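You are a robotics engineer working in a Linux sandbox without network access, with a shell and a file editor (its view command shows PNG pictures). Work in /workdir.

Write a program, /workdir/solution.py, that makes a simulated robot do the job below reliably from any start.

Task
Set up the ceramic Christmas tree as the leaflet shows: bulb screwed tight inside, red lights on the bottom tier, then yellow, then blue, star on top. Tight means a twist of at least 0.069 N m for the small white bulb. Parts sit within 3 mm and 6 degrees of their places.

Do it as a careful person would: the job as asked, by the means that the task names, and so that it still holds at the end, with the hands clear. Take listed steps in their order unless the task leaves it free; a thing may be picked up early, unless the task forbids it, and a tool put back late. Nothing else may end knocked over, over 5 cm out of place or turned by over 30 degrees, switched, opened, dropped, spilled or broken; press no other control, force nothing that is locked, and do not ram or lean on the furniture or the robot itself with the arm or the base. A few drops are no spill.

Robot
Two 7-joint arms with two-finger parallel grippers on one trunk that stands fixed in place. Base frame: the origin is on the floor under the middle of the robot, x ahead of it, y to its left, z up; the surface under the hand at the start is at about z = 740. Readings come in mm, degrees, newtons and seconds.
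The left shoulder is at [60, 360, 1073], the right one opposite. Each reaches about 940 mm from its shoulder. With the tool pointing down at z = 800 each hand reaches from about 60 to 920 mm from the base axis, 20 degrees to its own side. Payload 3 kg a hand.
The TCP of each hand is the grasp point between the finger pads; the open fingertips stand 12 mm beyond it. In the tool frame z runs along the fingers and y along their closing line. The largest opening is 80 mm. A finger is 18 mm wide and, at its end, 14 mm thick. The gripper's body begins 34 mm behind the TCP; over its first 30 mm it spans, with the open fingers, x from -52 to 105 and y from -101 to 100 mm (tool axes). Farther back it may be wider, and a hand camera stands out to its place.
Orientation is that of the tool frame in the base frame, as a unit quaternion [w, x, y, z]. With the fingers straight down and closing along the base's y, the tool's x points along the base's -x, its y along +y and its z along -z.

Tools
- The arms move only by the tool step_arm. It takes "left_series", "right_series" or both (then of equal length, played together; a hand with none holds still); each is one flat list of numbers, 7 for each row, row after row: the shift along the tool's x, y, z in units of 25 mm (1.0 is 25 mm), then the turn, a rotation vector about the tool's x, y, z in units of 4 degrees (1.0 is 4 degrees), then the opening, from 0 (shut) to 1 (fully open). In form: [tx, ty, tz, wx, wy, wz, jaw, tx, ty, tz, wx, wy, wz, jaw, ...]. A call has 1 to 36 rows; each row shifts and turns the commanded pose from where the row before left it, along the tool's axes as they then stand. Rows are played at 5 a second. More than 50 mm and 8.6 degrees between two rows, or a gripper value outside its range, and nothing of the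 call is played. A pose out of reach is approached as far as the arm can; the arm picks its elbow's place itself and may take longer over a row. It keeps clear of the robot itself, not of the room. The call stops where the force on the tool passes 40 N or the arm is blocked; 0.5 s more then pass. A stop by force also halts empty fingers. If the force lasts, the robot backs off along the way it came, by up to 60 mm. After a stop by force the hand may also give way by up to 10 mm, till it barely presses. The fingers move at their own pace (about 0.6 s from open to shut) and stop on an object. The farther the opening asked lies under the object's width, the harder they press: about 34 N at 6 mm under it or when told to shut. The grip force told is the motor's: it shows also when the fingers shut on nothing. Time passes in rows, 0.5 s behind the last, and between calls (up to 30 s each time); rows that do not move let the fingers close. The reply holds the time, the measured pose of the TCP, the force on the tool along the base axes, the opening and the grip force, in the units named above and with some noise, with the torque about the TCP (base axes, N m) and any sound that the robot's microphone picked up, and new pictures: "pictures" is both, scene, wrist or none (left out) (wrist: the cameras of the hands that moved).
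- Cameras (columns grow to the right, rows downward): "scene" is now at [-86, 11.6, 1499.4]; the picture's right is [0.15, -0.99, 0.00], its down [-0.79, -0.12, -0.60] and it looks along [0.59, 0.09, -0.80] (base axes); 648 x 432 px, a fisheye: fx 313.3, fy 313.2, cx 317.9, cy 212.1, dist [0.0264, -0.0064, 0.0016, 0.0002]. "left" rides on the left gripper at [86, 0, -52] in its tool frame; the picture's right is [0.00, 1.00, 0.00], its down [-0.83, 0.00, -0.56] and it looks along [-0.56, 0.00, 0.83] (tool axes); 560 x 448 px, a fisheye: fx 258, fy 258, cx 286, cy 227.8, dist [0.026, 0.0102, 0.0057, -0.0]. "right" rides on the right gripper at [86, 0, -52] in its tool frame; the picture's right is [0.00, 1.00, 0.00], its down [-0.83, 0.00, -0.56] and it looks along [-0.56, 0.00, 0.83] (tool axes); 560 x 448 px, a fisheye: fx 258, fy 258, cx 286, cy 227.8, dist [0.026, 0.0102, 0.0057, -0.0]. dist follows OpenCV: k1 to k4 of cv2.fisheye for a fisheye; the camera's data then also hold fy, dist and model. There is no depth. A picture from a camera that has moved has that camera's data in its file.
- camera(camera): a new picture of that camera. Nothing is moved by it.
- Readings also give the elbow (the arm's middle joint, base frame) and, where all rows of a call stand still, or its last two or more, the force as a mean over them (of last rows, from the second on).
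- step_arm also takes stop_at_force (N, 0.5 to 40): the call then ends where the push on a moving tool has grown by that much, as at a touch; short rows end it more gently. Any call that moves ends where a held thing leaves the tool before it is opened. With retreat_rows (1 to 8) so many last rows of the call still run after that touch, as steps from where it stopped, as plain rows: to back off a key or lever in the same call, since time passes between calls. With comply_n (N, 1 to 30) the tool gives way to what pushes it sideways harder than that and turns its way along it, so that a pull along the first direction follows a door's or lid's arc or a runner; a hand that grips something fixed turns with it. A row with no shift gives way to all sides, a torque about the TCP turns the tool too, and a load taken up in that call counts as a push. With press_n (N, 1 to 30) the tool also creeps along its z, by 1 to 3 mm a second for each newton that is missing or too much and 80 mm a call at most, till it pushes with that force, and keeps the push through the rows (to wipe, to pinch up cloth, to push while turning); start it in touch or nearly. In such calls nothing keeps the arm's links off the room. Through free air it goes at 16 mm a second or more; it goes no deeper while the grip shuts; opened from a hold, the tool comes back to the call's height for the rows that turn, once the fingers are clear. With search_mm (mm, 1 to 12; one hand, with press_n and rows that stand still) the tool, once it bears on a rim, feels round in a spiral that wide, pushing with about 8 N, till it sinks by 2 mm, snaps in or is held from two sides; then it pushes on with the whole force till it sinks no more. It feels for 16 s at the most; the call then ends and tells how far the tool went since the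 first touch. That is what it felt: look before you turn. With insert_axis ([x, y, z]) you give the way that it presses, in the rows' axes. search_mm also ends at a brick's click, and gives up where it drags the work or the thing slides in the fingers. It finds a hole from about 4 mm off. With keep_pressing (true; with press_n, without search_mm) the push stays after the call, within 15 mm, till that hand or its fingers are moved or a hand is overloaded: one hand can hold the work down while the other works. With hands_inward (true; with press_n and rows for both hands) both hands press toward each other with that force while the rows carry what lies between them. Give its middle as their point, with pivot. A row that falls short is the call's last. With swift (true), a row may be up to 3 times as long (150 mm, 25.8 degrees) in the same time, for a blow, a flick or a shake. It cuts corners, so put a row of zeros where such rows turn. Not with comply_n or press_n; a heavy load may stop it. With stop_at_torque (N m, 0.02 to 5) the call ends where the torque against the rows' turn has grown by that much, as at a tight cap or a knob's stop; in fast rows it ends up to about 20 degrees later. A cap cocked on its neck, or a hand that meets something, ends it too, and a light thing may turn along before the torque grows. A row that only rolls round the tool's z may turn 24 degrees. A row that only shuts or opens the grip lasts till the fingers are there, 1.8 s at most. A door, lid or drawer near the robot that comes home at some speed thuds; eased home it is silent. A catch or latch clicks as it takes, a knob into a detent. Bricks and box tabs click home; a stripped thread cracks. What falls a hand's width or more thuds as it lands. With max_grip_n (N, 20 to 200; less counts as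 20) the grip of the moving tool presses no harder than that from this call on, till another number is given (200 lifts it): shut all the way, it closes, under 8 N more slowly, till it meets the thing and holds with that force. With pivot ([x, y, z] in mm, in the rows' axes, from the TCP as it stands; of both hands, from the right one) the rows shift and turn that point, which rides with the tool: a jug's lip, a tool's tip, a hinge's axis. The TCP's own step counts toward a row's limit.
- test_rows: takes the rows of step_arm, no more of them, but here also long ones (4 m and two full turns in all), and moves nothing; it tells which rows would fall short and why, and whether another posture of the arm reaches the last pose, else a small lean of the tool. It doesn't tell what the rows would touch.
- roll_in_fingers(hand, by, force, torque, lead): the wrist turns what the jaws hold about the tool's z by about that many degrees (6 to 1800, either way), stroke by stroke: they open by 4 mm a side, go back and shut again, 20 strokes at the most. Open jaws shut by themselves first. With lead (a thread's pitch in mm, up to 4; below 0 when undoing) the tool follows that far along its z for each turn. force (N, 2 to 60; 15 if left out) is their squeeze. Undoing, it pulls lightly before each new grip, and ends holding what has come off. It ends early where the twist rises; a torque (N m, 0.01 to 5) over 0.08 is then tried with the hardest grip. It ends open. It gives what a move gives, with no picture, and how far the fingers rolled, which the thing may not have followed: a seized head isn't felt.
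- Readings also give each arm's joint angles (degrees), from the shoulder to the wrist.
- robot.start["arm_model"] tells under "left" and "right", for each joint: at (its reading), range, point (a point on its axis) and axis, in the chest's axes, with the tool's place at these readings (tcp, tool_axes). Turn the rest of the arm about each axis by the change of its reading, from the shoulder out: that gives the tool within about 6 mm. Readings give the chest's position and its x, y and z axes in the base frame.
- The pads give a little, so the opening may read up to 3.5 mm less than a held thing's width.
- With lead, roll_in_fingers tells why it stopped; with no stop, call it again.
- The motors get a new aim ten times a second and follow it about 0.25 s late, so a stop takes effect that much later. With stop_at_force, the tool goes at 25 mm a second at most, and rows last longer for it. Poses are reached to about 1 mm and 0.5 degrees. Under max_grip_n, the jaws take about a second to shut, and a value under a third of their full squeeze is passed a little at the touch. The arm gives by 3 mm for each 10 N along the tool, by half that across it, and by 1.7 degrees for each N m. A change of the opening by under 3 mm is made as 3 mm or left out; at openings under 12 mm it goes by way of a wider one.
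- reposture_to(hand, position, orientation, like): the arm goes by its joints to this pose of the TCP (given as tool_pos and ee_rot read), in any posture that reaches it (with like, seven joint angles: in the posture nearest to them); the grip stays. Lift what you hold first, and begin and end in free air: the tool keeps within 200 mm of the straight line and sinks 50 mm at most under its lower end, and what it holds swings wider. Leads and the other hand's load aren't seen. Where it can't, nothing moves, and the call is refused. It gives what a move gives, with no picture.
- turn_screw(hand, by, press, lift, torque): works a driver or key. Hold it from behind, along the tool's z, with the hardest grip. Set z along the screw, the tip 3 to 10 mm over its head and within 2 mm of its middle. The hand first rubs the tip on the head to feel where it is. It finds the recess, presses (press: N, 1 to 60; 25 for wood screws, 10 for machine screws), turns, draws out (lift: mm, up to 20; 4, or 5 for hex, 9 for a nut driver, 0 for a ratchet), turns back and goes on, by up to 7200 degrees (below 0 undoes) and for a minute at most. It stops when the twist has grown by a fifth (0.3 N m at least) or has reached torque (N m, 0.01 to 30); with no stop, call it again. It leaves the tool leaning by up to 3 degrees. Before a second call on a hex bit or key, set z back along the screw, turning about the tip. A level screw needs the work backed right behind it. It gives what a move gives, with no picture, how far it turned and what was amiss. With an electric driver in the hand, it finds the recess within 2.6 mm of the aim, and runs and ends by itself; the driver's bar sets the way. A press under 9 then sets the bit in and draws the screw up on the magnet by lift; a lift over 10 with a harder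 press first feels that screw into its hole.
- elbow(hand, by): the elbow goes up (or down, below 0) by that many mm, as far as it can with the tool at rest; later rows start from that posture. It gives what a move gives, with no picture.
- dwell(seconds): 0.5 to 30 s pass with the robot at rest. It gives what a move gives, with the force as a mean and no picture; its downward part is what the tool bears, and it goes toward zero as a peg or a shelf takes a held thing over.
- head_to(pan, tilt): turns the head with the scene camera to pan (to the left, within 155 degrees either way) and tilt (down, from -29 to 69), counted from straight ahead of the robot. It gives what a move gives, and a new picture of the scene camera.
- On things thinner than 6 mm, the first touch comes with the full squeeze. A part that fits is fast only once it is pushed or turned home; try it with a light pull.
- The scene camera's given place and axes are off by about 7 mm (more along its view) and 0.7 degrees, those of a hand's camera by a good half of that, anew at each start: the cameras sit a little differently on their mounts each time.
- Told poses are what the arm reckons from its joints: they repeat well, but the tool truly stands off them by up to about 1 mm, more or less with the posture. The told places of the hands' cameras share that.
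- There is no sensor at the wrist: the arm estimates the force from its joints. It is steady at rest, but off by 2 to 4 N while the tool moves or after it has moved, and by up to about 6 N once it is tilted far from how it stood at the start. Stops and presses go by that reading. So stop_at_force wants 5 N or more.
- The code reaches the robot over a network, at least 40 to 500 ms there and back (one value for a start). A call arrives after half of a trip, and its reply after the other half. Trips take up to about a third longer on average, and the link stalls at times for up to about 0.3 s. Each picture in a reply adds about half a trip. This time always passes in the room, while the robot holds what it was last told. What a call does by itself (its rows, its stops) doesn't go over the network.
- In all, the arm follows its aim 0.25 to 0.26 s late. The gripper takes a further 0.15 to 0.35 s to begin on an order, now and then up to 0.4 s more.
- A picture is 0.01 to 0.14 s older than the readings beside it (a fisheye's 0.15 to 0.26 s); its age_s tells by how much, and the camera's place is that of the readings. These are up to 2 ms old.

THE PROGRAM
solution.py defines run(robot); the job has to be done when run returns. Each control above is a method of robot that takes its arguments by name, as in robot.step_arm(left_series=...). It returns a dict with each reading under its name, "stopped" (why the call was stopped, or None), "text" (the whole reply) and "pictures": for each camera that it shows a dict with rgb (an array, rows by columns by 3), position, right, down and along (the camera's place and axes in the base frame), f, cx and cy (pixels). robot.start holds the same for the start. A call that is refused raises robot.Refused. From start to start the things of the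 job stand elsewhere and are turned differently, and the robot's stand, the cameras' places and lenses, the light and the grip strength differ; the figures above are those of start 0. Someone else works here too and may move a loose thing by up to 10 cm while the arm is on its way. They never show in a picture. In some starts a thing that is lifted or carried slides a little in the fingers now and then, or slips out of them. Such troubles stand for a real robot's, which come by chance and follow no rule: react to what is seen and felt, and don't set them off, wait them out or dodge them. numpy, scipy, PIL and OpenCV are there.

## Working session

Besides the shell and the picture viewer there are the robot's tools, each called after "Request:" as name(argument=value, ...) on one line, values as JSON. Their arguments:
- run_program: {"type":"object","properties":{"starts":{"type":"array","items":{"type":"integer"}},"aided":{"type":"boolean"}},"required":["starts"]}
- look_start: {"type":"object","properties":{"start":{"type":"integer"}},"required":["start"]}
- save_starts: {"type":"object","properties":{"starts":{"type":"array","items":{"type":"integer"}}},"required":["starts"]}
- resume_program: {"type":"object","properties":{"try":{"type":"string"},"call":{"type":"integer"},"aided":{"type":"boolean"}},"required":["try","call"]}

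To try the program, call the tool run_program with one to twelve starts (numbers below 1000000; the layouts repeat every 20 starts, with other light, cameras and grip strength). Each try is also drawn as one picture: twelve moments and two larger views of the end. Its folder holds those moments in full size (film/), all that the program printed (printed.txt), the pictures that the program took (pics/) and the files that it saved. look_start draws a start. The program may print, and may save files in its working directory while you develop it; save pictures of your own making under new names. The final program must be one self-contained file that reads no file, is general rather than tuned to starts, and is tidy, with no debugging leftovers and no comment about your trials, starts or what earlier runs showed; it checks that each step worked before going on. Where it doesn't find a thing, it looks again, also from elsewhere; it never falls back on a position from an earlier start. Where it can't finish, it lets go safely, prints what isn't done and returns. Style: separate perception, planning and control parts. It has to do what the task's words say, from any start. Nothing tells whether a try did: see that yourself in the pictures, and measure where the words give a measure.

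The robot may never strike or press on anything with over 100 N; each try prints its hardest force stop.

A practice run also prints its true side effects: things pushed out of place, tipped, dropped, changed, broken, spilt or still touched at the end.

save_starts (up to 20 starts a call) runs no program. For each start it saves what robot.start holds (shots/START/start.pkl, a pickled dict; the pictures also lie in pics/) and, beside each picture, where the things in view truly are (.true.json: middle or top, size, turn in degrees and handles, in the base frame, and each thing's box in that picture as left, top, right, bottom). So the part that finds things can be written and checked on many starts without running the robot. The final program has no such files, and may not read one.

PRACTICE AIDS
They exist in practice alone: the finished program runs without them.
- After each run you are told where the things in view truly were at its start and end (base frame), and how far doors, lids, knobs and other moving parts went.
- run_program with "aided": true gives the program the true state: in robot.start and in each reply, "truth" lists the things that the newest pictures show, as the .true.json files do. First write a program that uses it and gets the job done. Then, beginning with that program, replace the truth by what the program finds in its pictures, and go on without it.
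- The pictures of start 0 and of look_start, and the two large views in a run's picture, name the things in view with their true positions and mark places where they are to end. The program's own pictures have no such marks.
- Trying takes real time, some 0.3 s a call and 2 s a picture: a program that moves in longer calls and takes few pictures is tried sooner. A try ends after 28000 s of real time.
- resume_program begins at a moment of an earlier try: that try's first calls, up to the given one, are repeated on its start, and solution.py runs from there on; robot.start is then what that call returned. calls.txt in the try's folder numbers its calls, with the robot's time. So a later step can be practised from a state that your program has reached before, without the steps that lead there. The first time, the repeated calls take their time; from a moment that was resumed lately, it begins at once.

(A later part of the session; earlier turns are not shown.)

```bash
cd /workdir/dev; cat src/60_job.py; cat devlog.py; cat t_plan.py; cat synth.py
```

```text
# ======================================================================================
# The job
# ======================================================================================

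class Job:
    """Works through the leaflet, and decides each step from the state of the scene."""

    MOST_STEPS, MOST_SETBACKS = 90, 14

    def __init__(self, robot):
        self.crew = Crew(robot)
        self.base_checked = self.bulb_tight = False

    def left_to_do(self):
        scene = self.crew.scene
        if not scene:
            return ["everything"]
        return (["bulb"] * (not self.bulb_tight) + ["tree"] * (not scene.tree_seated)
                + [name for name in (*COLOURS, "star") if scene.empty_holes(name)])

    def step(self):
        crew, scene, name = self.crew, self.crew.scene, self.left_to_do()[0]
        holder = next((hand for hand in crew.hands.values() if hand.load), None)
        if holder:
            if holder.load.name != name or not crew.insert(holder):
                crew.put_aside(holder)
        elif not self.base_checked:
            self.steady_base()
        elif name == "bulb" and scene.bulb_in:
            self.tighten_bulb()
        elif name == "tree":
            self.set_tree()
        else:
            self.fetch(name)

    def carry(self, thing, goals, lift, on_base=False):
        way = self.crew.planner.carry(thing, goals, lift)
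        if not way:
            raise Setback(f"no hand can carry the {thing.name}")
        self.crew.carry(thing, way, lift, on_base)

    def steady_base(self):
        """A base that hangs over the tray's edge is shifted a little."""
        if goal := self.crew.planner.steadier_base():
            self.carry(self.crew.scene.base, [goal], lift=12)
        self.base_checked = True

    def tighten_bulb(self):
        scene = self.crew.scene
        if flat_distance(scene.tree.pose.p, scene.base.pose.p) < 170:
            self.move_tree_from(scene.base)
        self.crew.screw_bulb()
        self.bulb_tight = True

    def move_tree_from(self, thing):
        way = self.crew.planner.tree_aside(thing)
        if not way:
            raise Setback("there is no room to set the tree aside")
        self.crew.carry(self.crew.scene.tree, way, lift=90)

    def move_aside(self, part, depth=2):
        """Moves a part to a spot where it is easy to take, or else what is in the way of that.

        Tells whether there was anything to do.
        """
        planner = self.crew.planner
        if found := planner.any_pick(part):
            if hand := self.crew.take(*found):
                self.crew.put_aside(hand)
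            return True
        obstacle = planner.obstacle_to(part)
        if obstacle is self.crew.scene.tree:
            self.move_tree_from(part)
            return True
        return bool(obstacle and depth and self.move_aside(obstacle, depth - 1))

    def set_tree(self):
        scene = self.crew.scene
        if any(self.move_aside(part) for part in self.crew.planner.parts_in_the_way()):
            return
        place = scene.tree_place()
        self.carry(scene.tree, [place.stepped(rotation=angle * Z) for angle in (0, -40, 40)],
                   lift=55, on_base=True)

    def fetch(self, name):
        """Picks up a part of that name, or else makes that possible."""
        scene, planner = self.crew.scene, self.crew.planner
        parts = sorted(scene.parts(name), key=lambda part: -part.pose.tilt)
        if not parts:
            raise Setback(f"no {name} part is in sight")
        for part in parts:
            if found := planner.direct_pick(part):
                return self.crew.take(*found)
        for part in parts if name != "bulb" else []:
            if pose := planner.tree_turn(part):
                return self.carry(scene.tree, [pose], lift=3, on_base=True)
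        if not any(self.move_aside(part) for part in parts):
            raise Setback(f"no hand can take a {name} part")

    def run(self):
        """Steps on till a last survey finds all in place, or till it has tried long enough."""
        crew, setbacks, surveyed = self.crew, 0, False
        crew.prepare()
        must_look = True
        for _ in range(self.MOST_STEPS):
            try:
                if must_look:
                    crew.withdraw()
                    crew.survey()
                    must_look, surveyed = False, True
                elif self.left_to_do():
                    surveyed = False
                    self.step()
                elif surveyed:
                    return
                else:
                    must_look = True
            except Setback as setback:
                print(f"Looking again: {setback}.")
                setbacks, must_look = setbacks + 1, True
                if setbacks > self.MOST_SETBACKS:
                    break
        self.give_up()

    def give_up(self):
        crew = self.crew
        try:
            for hand in crew.hands.values():
                if hand.load:
                    crew.put_aside(hand)
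            crew.withdraw()
        except Setback as setback:
            print(f"Could not clear away: {setback}.")
        print("Not done:", ", ".join(self.left_to_do()) or "the last check")


def run(robot):
    Job(robot).run()


# ---- development only: log
import functools, time as _time
_LOG = open("log.txt", "w"); _STATE = {"n": 0, "t": 0, "truth": []}
def _log(*a): print("%4d %5.0f" % (_STATE["n"], _STATE["t"]), *a, file=_LOG, flush=True)
def _f(x, d=1): return "(" + ",".join("%.*f" % (d, v) for v in np.ravel(x)) + ")"
def _near(name, p):
    key = {"tree": "ceramic", "base": "base"}.get(name, name)
    c = [t for t in _STATE["truth"] if key in t["name"]]
    if not c: return ""
    t = min(c, key=lambda t: np.linalg.norm(p - t["centre"]))
    return " err%s tt%d" % (_f(p - t["centre"]), t["tilt"])
def _wrap(owner, name, before=None, after=None):
    f = getattr(owner, name) if not isinstance(owner, dict) else owner[name]
    @functools.wraps(f)
    def g(*a, **k):
        m = before(*a, **k) if before else None
        r = f(*a, **k)
        if after: after(r, m, *a, **k)
        return r
    owner.__setitem__(name, g) if isinstance(owner, dict) else setattr(owner, name, g)
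def _count(r, m, s, tool, **k):
    _STATE["n"] += 1; _STATE["t"] = r.get("time", 0)
    if r.get("truth") and r.get("pictures"): _STATE["truth"] = r["truth"]
    if r["stopped"] and "as much as was asked" not in r["stopped"]: _log("   stopped:", r["stopped"][:150])
    if tool == "roll_in_fingers": _log("   roll", r.get("fingers rolled"), r.get("strokes"))
_wrap(Link, "call", after=_count)
_G = globals(); _Q = []
for _n in ("fit_thing", "fit_holes", "fit_hold", "identify"):
    _wrap(_G, _n, after=lambda r, m, *a, **k: _Q.append(r[1]))
_wrap(_G, "fit_mount", after=lambda r, m, *a: _log("mount", _f(np.r_[CAMERA_MOUNT.step_to(r[0])], 2), "q%.2f" % r[1]))
_gi = lambda n, g: (GRIPS[n] + SPARE_GRIPS[n]).index(g)
_wrap(Crew, "take", before=lambda s, p, g: _log("TAKE", p.goal.name, p.side, "g%d" % _gi(p.goal.name, g), _f(p.goal.middle, 0), "t%.0f" % p.goal.pose.tilt, "s%.1f" % p.score))
_wrap(Crew, "insert", before=lambda s, h: _log(" INSERT"))
_wrap(Crew, "put_aside", before=lambda s, h: _log(" ASIDE"))
_wrap(Crew, "screw_bulb", before=lambda s: _log("SCREW"))
_wrap(Crew, "measure_hold", before=lambda s, h: (_log(" STATION"), h.hold)[1], after=lambda r, m, s, h: _log("   hold change", _f(np.r_[m.step_to(h.hold)]), "q%.2f" % max(_Q[-6:])))
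_wrap(Crew, "carry", before=lambda s, t, w, lift, on_base=False: _log("CARRY", t.name, w.side, _f(t.pose.p, 0), _f(w.goal.p, 0), "turn%.0f" % t.pose.step_to(w.goal)[1][2]))
_wrap(Crew, "survey", before=lambda s: _log("SURVEY"), after=lambda r, m, s: _log("   tray", _f(s.scene.tray.pose.p), "tree", _f(s.scene.tree.pose.p), "base", _f(s.scene.base.pose.p), "loose", len(s.scene.loose), "filled", len(s.scene.filled)))
def _chg(tag):
    return dict(before=lambda s, t, v: t.pose, after=lambda r, m, s, t, v: _log("   " + tag, t.name, "d" + _f(t.pose.p - m.p), "t%.1f" % t.pose.tilt, "q%.2f" % _Q[-1] + _near(t.name, t.middle)))
for _n in ("confirm", "refind", "refine"): _wrap(Scene, _n, **_chg(_n))
_wrap(Scene, "accept", after=lambda r, m, s, n, k, v: _log("   accepted", k, "q%.2f" % _Q[-1]))
_wrap(_G, "follow_hold", after=lambda r, m, v, n, hold, *a: _log("   follow", _f(r[0].p - hold.p), "q%.2f" % r[1]))
_wrap(_G, "tree_in_hand", after=lambda r, m, v, f, hold: _log("   tree in hand", _f(np.r_[hold.step_to(r)]), "q%.2f" % _Q[-1]))
_wrap(Hand, "feel", before=lambda s, *p, **k: s.reading("contact_force"), after=lambda r, m, s, *p, **k: _log("   feel short", _f(s.pose.p - p[-1].p), "dF" + _f(s.reading("contact_force") - m)))
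_wrap(Hand, "grasp", after=lambda r, m, s, t, g, f: _log("   grasp w%.1f" % s.width, "off" + _f(s.hold.apply(g.height * Z) - g.pose.apply(g.height * Z)), "a%.1f" % angle_between(s.hold.axis, g.pose.axis)))
_wrap(Setback, "__init__", before=lambda s, m: _log("!! " + m, "q%.2f" % _Q[-1] if _Q else ""))

# ---- state snapshots, for resuming
import pickle as _pk, json as _json
def _pp(p): return (p.p.tolist(), p.R.tolist())
def _snap(job):
    c = job.crew; s = c.scene
    if not s: return
    d = dict(tray=_pp(s.tray.pose), leaflet=_pp(s.leaflet.pose), tree=_pp(s.tree.pose), base=_pp(s.base.pose),
             loose=[(t.name, _pp(t.pose)) for t in s.loose], filled=sorted(int(k) for k in s.filled), bulb_in=s.bulb_in, held=s.held,
             job={k: v for k, v in vars(job).items() if isinstance(v, (bool, int, float))},
             hands={k: dict(mount=_pp(h.mount), opening=float(h.opening), load=h.load and (h.load.name, _pp(h.load.pose), _gi(h.load.name, h.grip), _pp(h.hold))) for k, h in c.hands.items()})
    with open("states.jsonl", "a") as f: f.write(_json.dumps([_STATE["n"], d]) + "\n")
def _scene_from(d):
    s = Scene.__new__(Scene)
    for n in ("tray", "leaflet", "tree", "base"): setattr(s, n, Thing(n, SHAPES[n], Pose(*d[n])))
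    s.tray.floor = True
    s.table = Thing("table", TABLE, s.tray.pose.stepped(-TRAY_HEIGHT * Z), floor=True)
    s.racks = [Thing("rack", rack, s.tray.pose) for rack in RACKS]
    s.loose = [Thing(n, SHAPES[n], Pose(*p)) for n, p in d["loose"]]
    s.filled, s.bulb_in, s.held = set(d["filled"]), d["bulb_in"], d["held"]
    return s
_wrap(Job, "step", before=_snap)
def _resume(run, n, survey=False):
    d = [d for k, d in map(_json.loads, open(f"/workdir/runs/{run}/states.jsonl")) if k == n][-1]
    model = _pk.load(open(f"/workdir/runs/{run}/record.pkl", "rb"))["arm_model"]
    init = Job.__init__
    def new(job, robot):
        robot.start.setdefault("arm_model", model)
        init(job, robot); c = job.crew; _STATE["n"] = n
        c.scene = _scene_from(d); vars(job).update(d["job"])
        for k, h in c.hands.items():
            e = d["hands"][k]; h.mount, h.opening = Pose(*e["mount"]), e["opening"]
            if e["load"]:
                name, p, g, hold = e["load"]
                h.load, h.grip, h.hold = Thing(name, SHAPES[name], Pose(*p)), (GRIPS[name] + SPARE_GRIPS[name])[g], Pose(*hold)
        c.prepare = lambda: None
        if not survey:
            c.withdraw = lambda: vars(c).pop("withdraw"); c.survey = lambda: vars(c).pop("survey")
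    Job.__init__ = new
from synth import *
class FakeHand:
    def __init__(s,side): s.side=side; s.load=None
class FakeCrew(Crew):
    def __init__(s,S): s.scene=S; s.arms=ARMS; s.hands={k:FakeHand(k) for k in SIDES}; s.log=''
    def take(s,pick,grip):
        h=s.hands[pick.side]; p=pick.goal; p.pose=pick.route[-1]@grip.pose; h.load,h.grip,h.hold=p,grip,grip.pose; s.scene.loose.remove(p)
        s.log+=' %s%s%d(%.0f'%(p.name[0]+('u' if p.name=='bulb' else ''),pick.side[0].upper(),(GRIPS[p.name]+SPARE_GRIPS[p.name]).index(grip),-pick.score); return h
    def insert(s,h):
        put=s.planner.put(h.side,h.load.name,h.grip,h.hold,0.3)
        if not put: return False
        s.log+=',%.0f)'%-put.score
        if h.load.name=='bulb': s.scene.bulb_in=True
        else: s.scene.filled.add(put.goal)
        h.load=None; return True
    def put_aside(s,h):
        w=s.planner.aside(h.side,h.load,h.grip,h.hold)
        if not w: raise Setback('no aside')
        s.log+=' ASIDE%.0f)'%flat_distance(w.goal.p,h.load.pose.p); h.load.pose=w.goal; s.scene.loose.append(h.load); h.load=None
    def screw_bulb(s): pass
    def carry(s,t,way,lift,on_base=False):
        s.log+=' %s%s[%.0f,%.0f|%.0f]'%(t.name.upper(),way.side[0],flat_distance(t.pose.p,way.goal.p),t.pose.step_to(way.goal)[1][2],-way.score); t.pose=way.goal
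if __name__=='__main__':
  for s in map(int,sys.argv[1:]):
    J=Job.__new__(Job); J.crew=FakeCrew(scene(s%20,np.random.default_rng(s))); J.base_checked=J.bulb_tight=False; t0=time.time()
    try:
        for _ in range(70):
            if not J.left_to_do(): break
            J.step()
        else: J.crew.log+=' LOOP'
    except Setback as e: J.crew.log+=' !!! '+str(e)
    print(s,J.crew.log[:420],'%.0fs'%(time.time()-t0),flush=True)
from rec import *; import core as C,time,os
from core import *
ST=pickle.load(open('/workdir/shots/0/start.pkl','rb'))
ARMS={s:Arm(ST,s) for s in SIDES}
HEAD={(1,'red'):-9,(2,'red'):178,(3,'red'):-15,(10,'yellow'):172,(11,'blue'):-13,(12,'yellow'):-153,(13,'red'):0,(14,'blue'):179,(17,'red'):26,(17,'blue'):18,
      (0,'bulb'):-133,(1,'bulb'):-3,(2,'bulb'):-46,(3,'bulb'):-166,(6,'bulb'):-35,(10,'bulb'):56,(11,'bulb'):-142,(12,'bulb'):100,(13,'bulb'):135,(14,'bulb'):44,(16,'bulb'):85,(17,'bulb'):-98,(4,'bulb'):31,(5,'bulb'):-82,(5,'yellow'):36,(7,'bulb'):93,(8,'bulb'):107,(8,'yellow'):178,(9,'bulb'):-155,(9,'red'):2,(15,'bulb'):107,(15,'yellow'):3,(19,'bulb'):61,(18,'bulb'):170,(18,'red'):163}
JIT=1
def scene(s,rng=None):
    rng=rng or np.random.default_rng(s)
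    T=truth(s); g=lambda n:[t for t in T if short(t['name'])==n]; star=g('star')[0]
    S=Scene.__new__(Scene)
    tt=Pose((*star['centre'][:2],752),turn(Z,star['yaw']+90))@Pose((-50,360,-3))
    S.tray=Thing('tray',TRAY,tt,True); S.table=Thing('table',TABLE,tt.stepped(-9*Z),True); S.racks=[Thing('rack',r,tt) for r in RACKS]
    S.leaflet=Thing('leaflet',LEAFLET,tt.stepped((172,150 if s==18 else 0,-9))); S.bulb_in=False; S.filled=set()
    b=g('base')[0]; S.base=Thing('base',BASE,Pose((*b['centre'][:2],749))); t=g('tree')[0]; S.tree=Thing('tree',TREE,Pose((*t['centre'][:2],749),turn(Z,t['yaw'])))
    S.loose=[]; S.held=[]
    if os.path.exists('scene_%d.pkl'%s): S.leaflet.pose=pickle.load(open('scene_%d.pkl'%s,'rb'))['leaf']
    for t in T:
        n=short(t['name'])
        if n in('base','tree'): continue
        c=np.array(t['centre']); L={'bulb':47,'star':56}.get(n,34)
        if t['tilt']<20: R=turn(Z,t['yaw']); c[2]=t['foot_top_z'][0]+L/2
        else:
            R=turn(Z,HEAD.get((s,n),t['yaw']-90 if n=='bulb' else t['yaw']+rng.choice([-90,90])))@turn(Y,t['tilt']); fl=S.floor_under(c); r=10.5 if n=='bulb' else 5.8
            if t['tilt']<95: c[2]=(749 if c[2]-r>744.5 else 740)+r
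        if JIT: c[:2]+=rng.normal(0,1.5,2); R=turn(Z,rng.normal(0,3))@R
        S.loose.append(Thing(n,SHAPES[n],Pose(c-L/2*R[:,2],R)))
    return S
```

```bash
cd /workdir/dev; cat src/30_perception.py
```

```text
# ======================================================================================
# Perception
# ======================================================================================

def feature_map(rgb, name):
    """How much each pixel looks like the named feature; an edge of it is a step of about 1."""
    red, green, blue = np.log(cv2.GaussianBlur(np.float32(rgb), (0, 0), 0.6) + 8).transpose(2, 0, 1)
    warm, cold = red - green, blue - green
    if name == "red":
        return ramp(warm, 0.5, 1.1)
    if name == "blue":
        return ramp(cold, 0.25, 0.65)
    if name == "gold":
        return ramp(-cold - warm, 0.45, 0.85) * ramp(warm, -0.15, 0.05) * ramp(-warm, -1.1, -0.8)
    if name == "green":
        return ramp(-warm, 0.15, 0.4) * ramp(-cold, 0.1, 0.3)
    if name == "tan":
        return ramp(-cold, 0.22, 0.42) * ramp(warm, 0.02, 0.12)
    if name == "white":
        plain = ramp(cold, -0.35, -0.25) * ramp(-cold, -0.3, -0.15)
        ground = np.log(cv2.medianBlur(np.uint8(rgb[..., 2]), 61) + 8.0)
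        return plain * ramp(blue - np.maximum(ground, np.median(blue)), 0.15, 0.4)
    if name == "pale":
        return ramp(blue - np.median(blue), 0.25, 0.55)
    if name in ("bright", "dark"):
        return np.exp(blue / 2) * (0.3 if name == "bright" else -0.3)
    if name == "colour":
        return np.stack([red, green, blue], -1)
    if name in ("hole", "near hole"):
        spots = dark_spots(np.exp(np.minimum(red, green))) / 15
        return spots if name == "hole" else cv2.dilate(spots, np.ones((5, 5)))
    raise KeyError(name)


def dark_spots(image):
    """The least curvature of the brightness, at the scale where it is greatest."""
    answers = []
    for scale in (1.0, 1.5, 2.2, 3.2):
        smooth = cv2.GaussianBlur(image, (0, 0), scale)
        xx, xy, yy = (cv2.Sobel(smooth, -1, 2 - k, k) / 4 for k in range(3))
        answers.append(((xx + yy) / 2 - np.hypot((xx - yy) / 2, xy)) * scale ** 2)
    return np.max(answers, 0)


class View:
    """A picture of a hand's fisheye camera, with the pose it was taken from."""

    IMAGE_CIRCLE = 275

    def __init__(self, picture, tool, mount, opening):
        self.rgb, self.tool, self.opening = np.asarray(picture["rgb"]), tool, opening
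        self.camera = tool @ mount
        self.focus = np.array([picture["f"], picture["fy"]])
        self.centre = np.array([picture["cx"], picture["cy"]])
        self.lens = [*np.asarray(picture["dist"])[::-1], 1]
        self.screens = hand_as_things(tool, opening, HAND_BLOCKS[:1])
        self.maps = {}

    def project(self, points):
        local = self.camera.local(points)
        off_axis = np.hypot(local[..., 0], local[..., 1]) + 1e-9
        angle = np.arctan2(off_axis, local[..., 2])
        scale = angle * np.polyval(self.lens, angle ** 2) / off_axis
        return local[..., :2] * scale[..., None] * self.focus + self.centre

    def rays(self, pixels):
        flat = (np.asarray(pixels, float) - self.centre) / self.focus
        angle = bent = np.linalg.norm(flat, axis=-1, keepdims=True) + 1e-9
        for _ in range(6):
            angle = bent / np.polyval(self.lens, angle ** 2)
        return np.concatenate([flat / bent * np.sin(angle), np.cos(angle)], -1) @ self.camera.R.T

    def frames(self, points):
        """Which points are in the picture."""
        pixels = self.project(points)
        return (((pixels > 3) & (pixels < np.subtract(self.rgb.shape[1::-1], 4))).all(-1)
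                & (np.linalg.norm(pixels - self.centre, axis=-1) < self.IMAGE_CIRCLE))

    def sees(self, points, others=()):
        """Which points are in the picture, and hidden neither by a hand nor by the other things."""
        seen = self.frames(points)
        for thing in (*self.screens, *others):
            seen[seen] = ~thing.hides(self.camera.p, points[seen])
        return seen

    def map(self, feature):
        if feature not in self.maps:
            self.maps[feature] = feature_map(self.rgb, feature)
        return self.maps[feature]

    def sample(self, feature, pixels):
        layers = np.moveaxis(np.atleast_3d(self.map(feature)), 2, 0)
        values = [ndimage.map_coordinates(layer, [pixels[..., 1], pixels[..., 0]], order=1)
                  for layer in layers]
        return np.array(values) if len(values) > 1 else values[0]

    def normals(self, points, along):
        """Unit vectors in the picture, across the lines through the points."""
        tangents = unit(self.project(points + 0.05 * unit(along)) - self.project(points))
        return tangents[:, ::-1] * (1, -1)

    def trace(self, feature, points, normals, reach):
        """Where, along the normals, the feature ends, and how sharply it does (0 to 1)."""
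        pixels, offsets = self.project(points), np.arange(-reach - 2, reach + 2.1, 0.5)
        profiles = self.sample("colour" if feature == "white" else feature,
                               pixels[:, None] + offsets[:, None] * normals[:, None])
        fall = -6 * ndimage.gaussian_filter1d(profiles, 1.5, axis=-1, order=1)
        if feature == "white":      # any change will do: white glass is dark in the hand's shadow
            change = np.linalg.norm(fall, axis=0) + 3 * np.linalg.norm(fall - fall.mean(0), axis=0)
            fall = np.sqrt(0.01 + change) - 0.1
        best = 4 + (fall * (1 - 0.5 * (offsets / (reach + 2)) ** 2))[:, 4:-4].argmax(1)
        before, at, after = (fall[np.arange(len(best)), best + k] for k in (-1, 0, 1))
        nudge = np.clip((after - before) / np.maximum(4 * at - 2 * (before + after), 1e-6), -1, 1)
        return pixels + (offsets[best] + nudge / 2)[:, None] * normals, ramp(at, 0.15, 0.6)


def vote(views, feature, points, others=()):
    """How much of the feature the views show at the points, and how many of them see each."""
    seen = np.array([view.sees(points, others) for view in views])
    values = np.array([view.sample(feature, view.project(points)) for view in views])
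    return (values * seen).sum(0) / np.maximum(seen.sum(0), 1), seen.sum(0)


# ---- Fitting models to edges

def silhouette(view, pose, pieces):
    """For each convex piece, points on its outline that no other one covers, with their normals."""
    pieces = [pose.apply(piece) for piece in pieces]
    eye = Pose.along(view.camera.p, np.vstack(pieces).mean(0) - view.camera.p)

    def flatten(points):
        local = eye.local(points)
        return local[:, :2] / np.maximum(local[:, 2:], 1)

    loops = [piece[cv2.convexHull(np.float32(flatten(piece)), returnPoints=False).ravel()]
             for piece in pieces]
    outlines = []
    for loop in loops:
        sides = np.roll(loop, -1, 0) - loop
        lengths = np.linalg.norm(view.project(loop + sides) - view.project(loop), axis=1)
        marks = np.linspace(0, lengths.sum(), int(np.clip(lengths.sum() / 2.5, 12, 120)), False)
        position = np.interp(marks + 1e-3, np.r_[0, lengths.cumsum()], np.arange(len(loop) + 1))
        side = np.minimum(position.astype(int), len(loop) - 1)
        points = loop[side] + (position - side)[:, None] * sides[side]
        free = np.ones(len(points), bool)
        for other in (flatten(other) for other in loops if other is not loop):
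            outward = unit(np.roll(other, -1, 0) - other)[:, ::-1] * (1, -1)
            outside = np.einsum("nkd,kd->nk", flatten(points)[:, None] - other, outward).max(1)
            free &= outside > 0.7 / view.focus[0]
        outlines.append((points[free], view.normals(points[free], sides[side[free]])))
    return outlines


def edges_of(name, others=()):
    """The function that lists a thing's edges in a view: feature, points and outward normals."""
    def edges(view, pose):
        for group in LOOKS[name]:
            features, pieces = zip(*group)
            for feature, (points, normals) in zip(features, silhouette(view, pose, pieces)):
                seen = view.sees(points, others)
                yield feature, points[seen], normals[seen]
    return edges


def solve(misfit, start, spread):
    """The parameters that make the misfits small, and stray from zero by about their spread."""
    x, nudges = start / spread, 1e-3 * np.eye(len(spread))
    for _ in range(2):
        errors, *nudged = (np.concatenate(misfit((x + d) * spread)) for d in (0, *nudges))
        slopes, step = (np.transpose(nudged) - errors[:, None]) / 1e-3, np.zeros(len(x))
        for _ in range(5):
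            weighted = slopes.T / np.sqrt(1 + (errors + slopes @ step) ** 2)
            step = -np.linalg.solve(weighted @ slopes + np.eye(len(x)), weighted @ errors + x)
        x = x + step
    return x * spread


def fit_edges(views, edges, place, spread, reaches=(5, 3, 2)):
    """Moves a model, set by place(parameters, view), till its edges lie on those in the views.

    Gives the parameters and the share of its edges that the views bear out. One more
    parameter takes up the blur that makes all outlines a little wider or narrower.
    """
    def misfit(x):
        poses = {view: place(x[:-1], view) for view in views}
        return [(((view.project(poses[view].apply(points)) - found) * normals).sum(1) + x[-1])
                * sharpness * 2 for view, points, found, normals, sharpness in traces]

    x, spread = np.zeros(len(spread) + 1), np.array([*spread, 0.4])
    for reach in reaches:
        traces = []
        for view in views:
            pose = place(x[:-1], view)
            for feature, points, normals in edges(view, pose):
                found, sharpness = view.trace(feature, points, normals, reach)
                traces.append((view, pose.local(points), found, normals, sharpness))
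        count = sum(len(trace[1]) for trace in traces)
        if count < 8:
            return x[:-1], 0.0
        # Neighbouring points err together: an outline counts as a few measurements only.
        x = solve(misfit, x, spread * min(1, np.sqrt(4 * len(traces) / count)))
    sharpness = np.concatenate([trace[-1] for trace in traces])
    return x[:-1], np.mean((sharpness > 0.3) & (abs(np.concatenate(misfit(x))) < 2.5 * sharpness))


def adjusted(pose, x, pivot):
    """The pose, shifted by x[:3] and turned by x[3:6] about the pivot, in the outer frame's axes."""
    rotation = turn(x[3:6])
    return Pose(pivot + x[:3] + rotation @ (pose.p - pivot), rotation @ pose.R)


def reaches_for(views, point, errors):
    """How many pixels to search, for errors of so many mm at the point."""
    scale = max(view.focus[0] / np.linalg.norm(view.camera.p - point) for view in views)
    return [max(2, round(2 * error * scale) / 2) for error in errors]


def fit_thing(views, thing, spread, reaches=(5, 3, 2), others=()):
    """The thing's pose as the views show it, and how well they bear it out."""
    middle = thing.middle
    x, quality = fit_edges(views, edges_of(thing.name, others),
                           lambda x, view: adjusted(thing.pose, x, middle), spread, reaches)
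    return adjusted(thing.pose, x, middle), quality


def fit_mount(views):
    """Where the camera sits on the hand, from views of its fingers at several openings."""
    def edges(view, pose):
        lines = [(*edge, view.opening / 2, 5) for edge in FINGER_EDGES] + [(*BODY_EDGE, 0, 4)]
        for (first, last, dark, shift, count), mirror in itertools.product(lines, (1, -1)):
            flip = np.array([1, mirror, 1])
            points = pose.apply((np.linspace(first, last, count) + shift * Y) * flip)
            normals = view.normals(points, points[-1] - points[0])
            darker = view.project(points + 0.1 * pose.R @ (dark * flip)) - view.project(points)
            normals *= np.sign((darker * normals).sum(1, keepdims=True))
            framed = view.frames(points)
            yield "bright", points[framed], normals[framed]

    def mount(x):
        return CAMERA_MOUNT.stepped(x[:3], x[3:])

    def attempt(rough):
        x, quality = fit_edges(
            views, edges, lambda x, view: view.camera @ mount(rough + x).inverse(),
            (3, 3, 5, 0.3, 0.3, 0.3), (12, 7, 4, 2, 2))
        return mount(rough + x), quality

    fits = map(attempt, grid((-6, 0, 6), (-6, 0, 6), (-10, 0, 10), [0], [0], [0]))
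    best = max(fits, key=lambda fit: fit[1])[0]
    return attempt(np.r_[CAMERA_MOUNT.local(best.p), 0, 0, 0])
```

```bash
cd /workdir/dev; cat src/32_finding.py
```

```text
# ---- Finding the things

def find_footprint(views, feature, pieces, height, yaws=(0,), others=()):
    """The level pose at which the pieces, seen from above, match the feature best."""
    cell = 4
    xs, ys = np.arange(*REACH_X, cell), np.arange(*REACH_Y, cell)
    share, count = vote(views, feature, grid(xs, ys, [height]), others)
    surely, maybe = (np.float32(np.where(count > 1, share, unknown)).reshape(len(xs), -1)
                     for unknown in (0, 0.7))
    half = int(np.linalg.norm(np.vstack(pieces)[:, :2], axis=1).max() / cell) + 8
    best = (0.15, None)
    for yaw in yaws:
        inside = np.zeros((2 * half + 1, 2 * half + 1), np.float32)
        for piece in pieces:
            corners = np.int32(np.round((piece @ turn(Z, yaw).T)[:, 1::-1] / cell)) + half
            cv2.fillConvexPoly(inside, cv2.convexHull(corners), 1)
        around = cv2.dilate(inside, np.ones((11, 11))) - cv2.dilate(inside, np.ones((3, 3)))
        match = (cv2.filter2D(surely, -1, inside / inside.sum())
                 - cv2.filter2D(maybe, -1, around / around.sum()))
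        i, j = np.unravel_index(match.argmax(), match.shape)
        if match[i, j] > best[0]:
            best = (match[i, j], Pose((xs[i], ys[j], 0), turn(Z, yaw)))
    if best[1] is None:
        raise Setback(f"nothing {feature} of the right size is in sight")
    return best[1]


def confirmed(views, name, pose, spread, reaches, least, others=()):
    """The thing, fitted to the views from a rough pose; it must show well enough."""
    pose, quality = fit_thing(views, Thing(name, SHAPES[name], pose), spread, reaches, others)
    if quality < least:
        raise Setback(f"the {name} is not to be seen where it was expected")
    return Thing(name, SHAPES[name], pose)


def find_tray(views):
    top = TABLE_HEIGHT + TRAY_HEIGHT
    pose = find_footprint(views, "tan", [rack.pieces[0] for rack in RACKS], top + 12,
                          range(0, 360, 2))
    return confirmed(views, "tray", pose.moved(top * Z), (5, 5, 5, 0.01, 0.01, 1), (8, 5, 3, 2), 0.4)


def find_leaflet(views, table):
    lower_part = LEAFLET.pieces[0] * (0.12, 1, 1)
    pose = find_footprint(views, "pale", [lower_part], table + 5, range(-60, 61, 3))
    return confirmed(views, "leaflet", pose.moved(table * Z), (15, 15, 0.5, 0.01, 0.01, 4),
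                     (16, 10, 5, 3), 0.4)


def find_base(views, table, others):
    pose = find_footprint(views, "pale", BASE.pieces[:1], table + 20, others=others)
    return confirmed(views, "base", pose.moved((table + 5) * Z), (8, 8, 6, 5, 5, 0.01),
                     (10, 7, 4, 3, 2), 0.6, others)


def holes_in_sight(view, tree):
    """The holes that the view looks into."""
    mouths, above = tree.pose.apply(HOLES), tree.pose.apply(HOLES + 6 * Z)
    steep = unit(view.camera.p - mouths) @ tree.pose.axis > 0.5
    return np.flatnonzero(steep & view.sees(mouths) & view.sees(above, [tree]))


def darkest_spot(view, pixel, reach):
    """The middle of the clearest hole near the pixel, or None."""
    offsets = grid(*[np.arange(-reach, reach + 0.1, 0.5)] * 2)
    values = view.sample("hole", pixel + offsets)
    best = offsets[values.argmax()]
    if values.max() < 0.35 or np.abs(best).max() == reach:
        return None
    offsets = np.round(pixel + best) + grid(*[np.arange(-2, 3)] * 2)
    values = view.sample("hole", offsets)
    return np.average(offsets, 0, np.maximum(values - 0.6 * values.max(), 0))


def fit_holes(views, tree, filled, spread, pivot=None, reaches=(6, 3)):
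    """The tree's pose as its empty holes show it, and the share of them that bear it out."""
    def misfit(x):
        pose = adjusted(tree.pose, x, pivot)
        return [(view.project(pose.apply(HOLE_SPOTS[k])) - pixel) * 2 for view, k, pixel in found]

    pivot = tree.pose.p if pivot is None else pivot
    x, spread = np.zeros(6), np.array(spread, float)
    expected = [(view, k) for view in views for k in holes_in_sight(view, tree) if k not in filled]
    for reach in reaches:
        pose = adjusted(tree.pose, x, pivot)
        found = [(view, k, darkest_spot(view, view.project(pose.apply(HOLE_SPOTS[k])), reach))
                 for view, k in expected]
        found = [sighting for sighting in found if sighting[2] is not None]
        if not found:
            return tree.pose, 0.0
        x = solve(misfit, x, spread)
    agreeing = np.sum(np.linalg.norm(misfit(x), axis=1) < 4)
    return adjusted(tree.pose, x, pivot), agreeing / len(expected)


def search_tree(views, rough, heights):
    """The few poses near the rough place at which the tree's holes or lights match best."""
    shifts, yaws = np.arange(-6, 7, 3), np.arange(0, 360, 3)
    places = grid(rough[0] + shifts, rough[1] + shifts, heights)
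    turns = np.array([turn(Z, yaw) for yaw in yaws])
    scores = np.zeros((len(yaws), len(places)))
    for view, (hole, part) in itertools.product(views, zip(HOLE_SPOTS, HOLE_PARTS)):
        mouths = (turns @ hole)[:, None] + places
        middles = mouths.mean(1)
        weights = view.sees(middles) * ramp(unit(view.camera.p - middles)[:, 2], 0.4, 0.8)
        scores += weights[:, None] * np.maximum(
            view.sample("near hole", view.project(mouths)).clip(0, 1),
            view.sample(FEATURES[part], view.project(mouths + 10 * Z)))
    best = scores.max(1)
    peaks = np.flatnonzero(best == ndimage.maximum_filter1d(best, 7, mode="wrap"))
    return [Pose(places[scores[i].argmax()], turns[i]) for i in peaks[np.argsort(-best[peaks])[:4]]]


def find_tree(views, table, others):
    """The tree, and which of its holes are filled."""
    def refined(pose):
        tree = Thing("tree", TREE, pose)
        filled = {k for k, part in enumerate(HOLE_PARTS) if vote(
            views, FEATURES[part], seat(tree, k).apply([BULK[part] * Z]), [tree])[0] > 0.5}
        tree.pose, quality = fit_holes(views, tree, filled, (3, 3, 2, 0.5, 0.5, 2))
        return quality + (1 - quality) * len(filled) / len(HOLES), tree, filled

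    rough = find_footprint(views, "green", TREE.pieces[:1], table + 35, others=others)
    rough = confirmed(views, "tree", rough.moved((table + 20) * Z), (15, 15, 20, 0.01, 0.01, 0.01),
                      (20, 14, 9, 5), 0.2).pose.p
    heights = table + np.array([0, TRAY_HEIGHT, TREE_SEAT, TRAY_HEIGHT + TREE_SEAT])
    poses = search_tree(views, rough, heights[np.argsort(abs(heights - rough[2]))[:2]])
    quality, tree, filled = max(map(refined, poses), key=lambda fit: fit[0])
    if quality < 0.5:
        raise Setback("the tree's holes are not to be seen")
    return tree, filled


def find_spots(views, feature, widths, heights, others):
    """Places where blobs of such a width line up in the views, the surest first."""
    lines = []
    for view in views:
        _, _, stats, centres = cv2.connectedComponentsWithStats(np.uint8(view.map(feature) > 0.5))
        for area, ray in zip(stats[1:, cv2.CC_STAT_AREA], view.rays(centres[1:])):
            ranges = (heights - view.camera.p[2]) / min(ray[2], -0.05)
            width = np.sqrt(area) * ranges / view.focus[0]
            points = view.camera.p + ranges[:, None] * ray
            lines.append(points[(width > widths[0]) & (width < widths[1]) & (ranges < 700)
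                                & (points[:, 0] > REACH_X[0])])
    spots = []
    for points in filter(len, lines):
        share, count = vote(views, feature, points)
        points = points[share * count > 1.5]
        if len(points):
            share, count = vote(views, feature, points, others)
            evidence = (share - 0.55) * count
            if evidence.max() > 0.7:
                spots.append((evidence.max(), points[evidence > 0.9 * evidence.max()].mean(0)))
    kept = []
    for _, point in sorted(spots, key=lambda spot: -spot[0]):
        if all(np.linalg.norm(point - other) > widths[1] / 2 for other in kept):
            kept.append(point)
    return kept


def coloured_share(views, name, poses, others=()):
    """How much of a small part's inside shows its colours, at each of the poses."""
    shares = []
    for feature, piece in LOOKS[name][0]:
        core = (0.75 * piece + 0.25 * piece.mean(0))[::1 + len(piece) // 24]
        share, count = vote(views, feature, np.array([pose.apply(core) for pose in poses]), others)
        shares.append(np.where(count > 0, share, 0.7).mean(1))
    return np.mean(shares, 0)


def identify(views, name, centre, floors, others, expected=None):
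    """The pose of a small part whose bulk lies about the centre, and how well it fits.

    Most likely it stands or lies on one of the floors; it may also be raised, or lean. In doubt
    it is taken to point as in the expected pose.
    """
    def likeliest(headings, tilt, height):
        turns = [turn(Z, heading) @ turn(Y, tilt) @ turn(Z, roll)
                 for heading in headings for roll in rolls]
        poses = [Pose((*centre[:2], height) - BULK[name] * R[:, 2], R) for R in turns]
        return poses[coloured_share(views, name, poses).argmax()]

    def consider(tilt, height, rise, sway, favour):
        guesses = [likeliest(np.arange(0, 360, 15) if tilt else [0], tilt, height)]
        if tilt == 90:
            flipped = heading_of(guesses[0].axis) + np.arange(135, 226, 15)
            guesses.append(likeliest(flipped, tilt, height))
        elif name == "star":
            guesses += [guesses[0].stepped(rotation=roll * Z) for roll in (45, 90, 135)]
        for guess in guesses:
            pose, quality = fit_thing(views, Thing(name, SHAPES[name], guess),
                                      (4, 4, rise, sway, sway, 20), reaches, others)
            share = coloured_share(views, name, [pose], others)[0]
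            sunk = min(floors) - Thing(name, SHAPES[name], pose).points()[:, 2].min()
            alike = expected is not None and angle_between(pose.axis, expected.axis) < 15
            fits.append((pose, (2 * quality + share) / 3 + favour + 0.04 * alike
                         - 0.3 * ramp(sunk, 3, 8)))

    rolls = range(0, 180, 15) if name == "star" else [0]
    reaches, fits = reaches_for(views, centre, (5, 3, 1.5, 1)), []
    for floor in floors:
        for tilt, height, sway in ((0, BULK[name], 0.3), (90, LYING_HEIGHTS[name], 1)):
            if abs(floor + height - centre[2]) < 10:
                consider(tilt, floor + height, 0.5, sway, 0.03)
    if name == "star" or not any(quality > 0.9 for _, quality in fits):
        consider(0, centre[2], 4, 0.5, 0)
        consider(90, centre[2], 4, 6, -0.04)
        consider(40, centre[2], 4, 20, -0.12)
    return max(fits, key=lambda fit: fit[1])


# ---- Things in the hand

def follow_hold(views, name, hold, height, others=()):
    """How a part sits in the fingers by the hand's own views, and how well they bear that out.

    They tell little along their line of sight, so that much is kept as it was.
    """
    def slid(x):
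        return adjusted(hold, np.r_[x[:3] @ np.array([np.cross(Y, sight), sight, Y]), 0, x[3], 0],
                        contact)

    contact = hold.apply(height * Z)
    sight = unit(contact - CAMERA_MOUNT.p)
    x, quality = fit_edges(views, edges_of(name, others), lambda x, view: view.tool @ slid(x),
                           (3, 0.5, 0.3, 1), reaches_for(views, views[0].tool.p, (4, 2, 1)))
    return slid(x), quality


def fit_hold(holders, name, hold, height):
    """How a part sits in the fingers by both hands' views, and how well they bear that out.

    The holders give, for each view, the pose of the hand that holds the part. That pose is less
    sure in the views of the other hand.
    """
    def place(x, view):
        shift = np.zeros(3) if view.tool is holders[view] else x[6:]
        return holders[view].moved(shift) @ adjusted(hold, x, contact)

    contact, views = hold.apply(height * Z), list(holders)
    x, quality = fit_edges(views, edges_of(name), place, (4, 0.3, 4, 0.5, 12, 0.5, 2, 2, 2),
                           reaches_for(views, holders[views[0]].apply(contact), (4, 3, 1.5, 1)))
    return adjusted(hold, x, contact), quality


def search_hold(holders, name, hold, height):
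    """How a part sits in the fingers after it may have slid or swivelled a good deal."""
    contact = hold.apply(height * Z)
    guesses = [adjusted(hold, np.array([dx, 0, dz, 0, angle, 0]), contact) for dx, dz, angle in
               grid(np.arange(-9, 10, 3), np.arange(-9, 10, 3), np.arange(-60, 61, 12))]
    shares = sum(coloured_share([view], name, [holder @ guess for guess in guesses])
                 for view, holder in holders.items())
    starts = [hold] + [guesses[k] for k in np.argsort(-shares)[:5]]
    fitted, quality = max((fit_hold(holders, name, start, height) for start in starts),
                          key=lambda fit: fit[1])
    if quality < 0.5:
        raise Setback(f"it can't be seen how the {name} part sits in the fingers")
    return fitted


def tree_in_hand(view, filled, hold):
    """How the tree hangs in the fingers."""
    tree = Thing("tree", TREE, view.tool @ hold)
    pose, quality = fit_holes([view], tree, filled, (1, 1, 2, 2, 2, 1), view.tool.p, (10, 5, 3))
    return view.tool.inverse() @ pose if quality > 0.5 else hold


class Scene:
    """What is known of the things on the table."""

    def __init__(self, views):
        """Finds the things that stay where they are; the others are left to update."""
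        self.tray = find_tray(views)
        self.tray.floor = True
        self.table = Thing("table", TABLE, self.tray.pose.stepped(-TRAY_HEIGHT * Z), floor=True)
        self.racks = [Thing("rack", rack, self.tray.pose) for rack in RACKS]
        self.leaflet = find_leaflet(views, self.height)
        self.tree = self.base = None
        self.loose, self.held, self.filled, self.bulb_in = [], [], set(), False

    def update(self, views, held):
        """Finds anew all that can move, but for the parts that are held."""
        self.tree, self.filled = find_tree(views, self.height, [self.leaflet])
        if self.tree_up:
            self.base = Thing("base", BASE, self.tree.pose.stepped(-TREE_SEAT * Z))
        else:
            self.base = find_base(views, self.height, [self.leaflet, self.tree])
        self.held, self.loose = [part.name for part in held], []
        for name in ("star", "bulb", *COLOURS):
            if self.missing(name):
                self.loose += self.find_parts(views, name)[:self.missing(name)]

    def find_parts(self, views, name):
        """The parts of that name that the views show apart from the known things, surest first."""
        large, small = [self.leaflet, self.tree, self.base], self.loose + self.mounted()
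        found, parts = [], []
        for spot in find_spots(views, FEATURES[name], BLOB_WIDTHS[name],
                               self.height + np.arange(3, 250, 2), large):
            open_views = [view for view in views if view.sees(spot[None], large)[0]]
            if len(open_views) < 2 or min(thing.distance(spot) for thing in large + small) < 3:
                continue
            pose, quality = self.identify(open_views, name, spot)
            part = Thing(name, SHAPES[name], pose)
            if quality > 0.45 and min(thing.distance(part.points()).min() for thing in large) > -3:
                found.append((quality, part))
        for _, part in sorted(found, key=lambda pair: -pair[0]):
            if all(other.distance(part.middle) > 2 for other in small + parts):
                parts.append(part)
        return parts

    def identify(self, views, name, point, expected=None):
        floors = {self.floor_under(point + offset) for offset in ring(7, 0, 8)}
        perch = self.tray.pose.apply(STAR_PERCH)
        if name == "star" and flat_distance(point, perch) < 12:
            point, floors = perch + BULK[name] * Z, {perch[2]}
        return identify(views, name, point, floors, self.screens, expected)

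    def confirm(self, part, views):
        """Checks in a first close view that a small part is still there."""
        part.pose, quality = fit_thing(views, part, (4, 4, 0.5, 1, 1, 6),
                                       reaches_for(views, part.middle, (7, 4, 2)), self.screens)
        if coloured_share(views, part.name, [part.pose], self.screens)[0] < 0.4:
            raise Setback(f"the {part.name} part is not where it was")

    def level(self, thing, rises):
        """Takes a thing to stand level, that high over the floor, if it nearly does; tells if so."""
        for height in self.floor_under(thing.pose.p) + np.array(rises):
            if abs(height - thing.pose.p[2]) < 4 and thing.pose.tilt < 3:
                thing.pose = Pose((*thing.pose.p[:2], height), straightened(thing.pose).R)
                return True
        return False

    def refind(self, thing, views):
        """Brings a thing's pose up to date from close views."""
        if thing is self.tree:
            rise, sway = (0.5, 0.1) if self.level(thing, (0, TREE_SEAT)) else (2, 1)
            pose, quality = fit_holes(views, thing, self.filled, (3, 3, rise, sway, sway, 1.5),
                                      reaches=reaches_for(views, thing.middle, (5, 2)))
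        elif thing is self.base:
            rise, sway = (0.5, 0.3) if self.level(thing, (0,)) else (2, 2)
            pose, quality = fit_thing(views, thing, (3, 3, rise, sway, sway, 0.01),
                                      reaches_for(views, thing.middle, (6, 3, 1.5)),
                                      [self.tree, *self.mounted()])
        else:
            bulk = thing.pose.apply(BULK[thing.name] * Z)
            pose, quality = self.identify(views, thing.name, bulk, thing.pose)
        if quality < 0.5:
            raise Setback(f"the {thing.name} is not where it was")
        thing.pose = pose

    def refine(self, part, views):
        """The same for a small part that is between the open fingers in the last view."""
        sway = 0.3 if part.pose.tilt < 5 else 1.5
        pose, quality = fit_thing(views, part, (1.5, 1.5, 0.6, sway, sway, 3),
                                  reaches_for(views, part.middle, (2, 1)), self.screens)
        if quality < 0.5:
            raise Setback(f"the {part.name} part has moved")
        part.pose = pose

    def accept(self, name, hole, views):
        """Checks that a part has stayed in the place where it was let go, and notes that."""
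        if name == "bulb":
            self.bulb_in = True
            return
        part = Thing(name, SHAPES[name], seat(self.tree, hole))
        pose, quality = fit_thing(views, part, (2, 2, 3, 4, 4, 4),
                                  reaches_for(views, part.middle, (4, 2, 1)), [self.tree])
        if quality < 0.5 or np.linalg.norm(pose.p - part.pose.p) > 3:
            raise Setback(f"the {name} part doesn't sit in its hole")
        self.filled.add(hole)

    @property
    def height(self):
        return self.table.pose.p[2]

    @property
    def screens(self):
        """The low things that may hide a bit of a small part."""
        return [self.tray, *self.racks]

    @property
    def tree_up(self):
        return self.tree.pose.p[2] > self.height + TREE_SEAT - 10

    @property
    def tree_seated(self):
        base_height = self.floor_under(self.tree.pose.p)
        return abs(self.tree.pose.p[2] - base_height - TREE_SEAT) < 4 and self.tree.pose.tilt < 3

    def tree_place(self):
        return Pose(self.base.pose.apply(TREE_SEAT * Z), straightened(self.tree.pose).R)

    def empty_holes(self, name):
        return [k for k, part in enumerate(HOLE_PARTS) if part == name and k not in self.filled]

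    def missing(self, name):
        """How many parts of that name are neither in their places, nor held, nor found."""
        wanted = int(not self.bulb_in) if name == "bulb" else len(self.empty_holes(name))
        return max(0, wanted - self.held.count(name) - len(self.parts(name)))

    def complete(self):
        return not any(self.missing(name) for name in BULK)

    def places(self, name):
        """The poses at which a part of that name is to be let go, by the numbers of the holes."""
        if name == "bulb":
            return {None: self.base.pose.stepped(BULB_ON_THREAD * Z)}
        return {k: seat(self.tree, k).stepped(3 * Z) for k in self.empty_holes(name)}

    def parts(self, name):
        return [part for part in self.loose if part.name == name]

    def mounted(self):
        """The parts that are in their places and can be seen."""
        parts = [Thing(HOLE_PARTS[k], SHAPES[HOLE_PARTS[k]], seat(self.tree, k)) for k in self.filled]
        if self.bulb_in and not self.tree_up:
            parts.append(Thing("bulb", BULB, self.base.pose.stepped(BULB_ON_THREAD * Z)))
        return parts

    def things(self, without=()):
        things = [self.table, self.tray, *self.racks, self.leaflet, self.base, self.tree, *self.loose]
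        return [thing for thing in things if thing not in without] + (
            [] if self.tree in without else self.mounted())

    def floor_under(self, point):
        """The height of the table or tray below the point."""
        over_tray = self.tray.distance(np.array([*point[:2], self.height + TRAY_HEIGHT / 2])) < 0
        return self.height + TRAY_HEIGHT * over_tray

    def with_tree_at(self, pose):
        """A copy of the scene, with the tree elsewhere."""
        other = copy.copy(self)
        other.tree = Thing("tree", TREE, pose)
        return other
```

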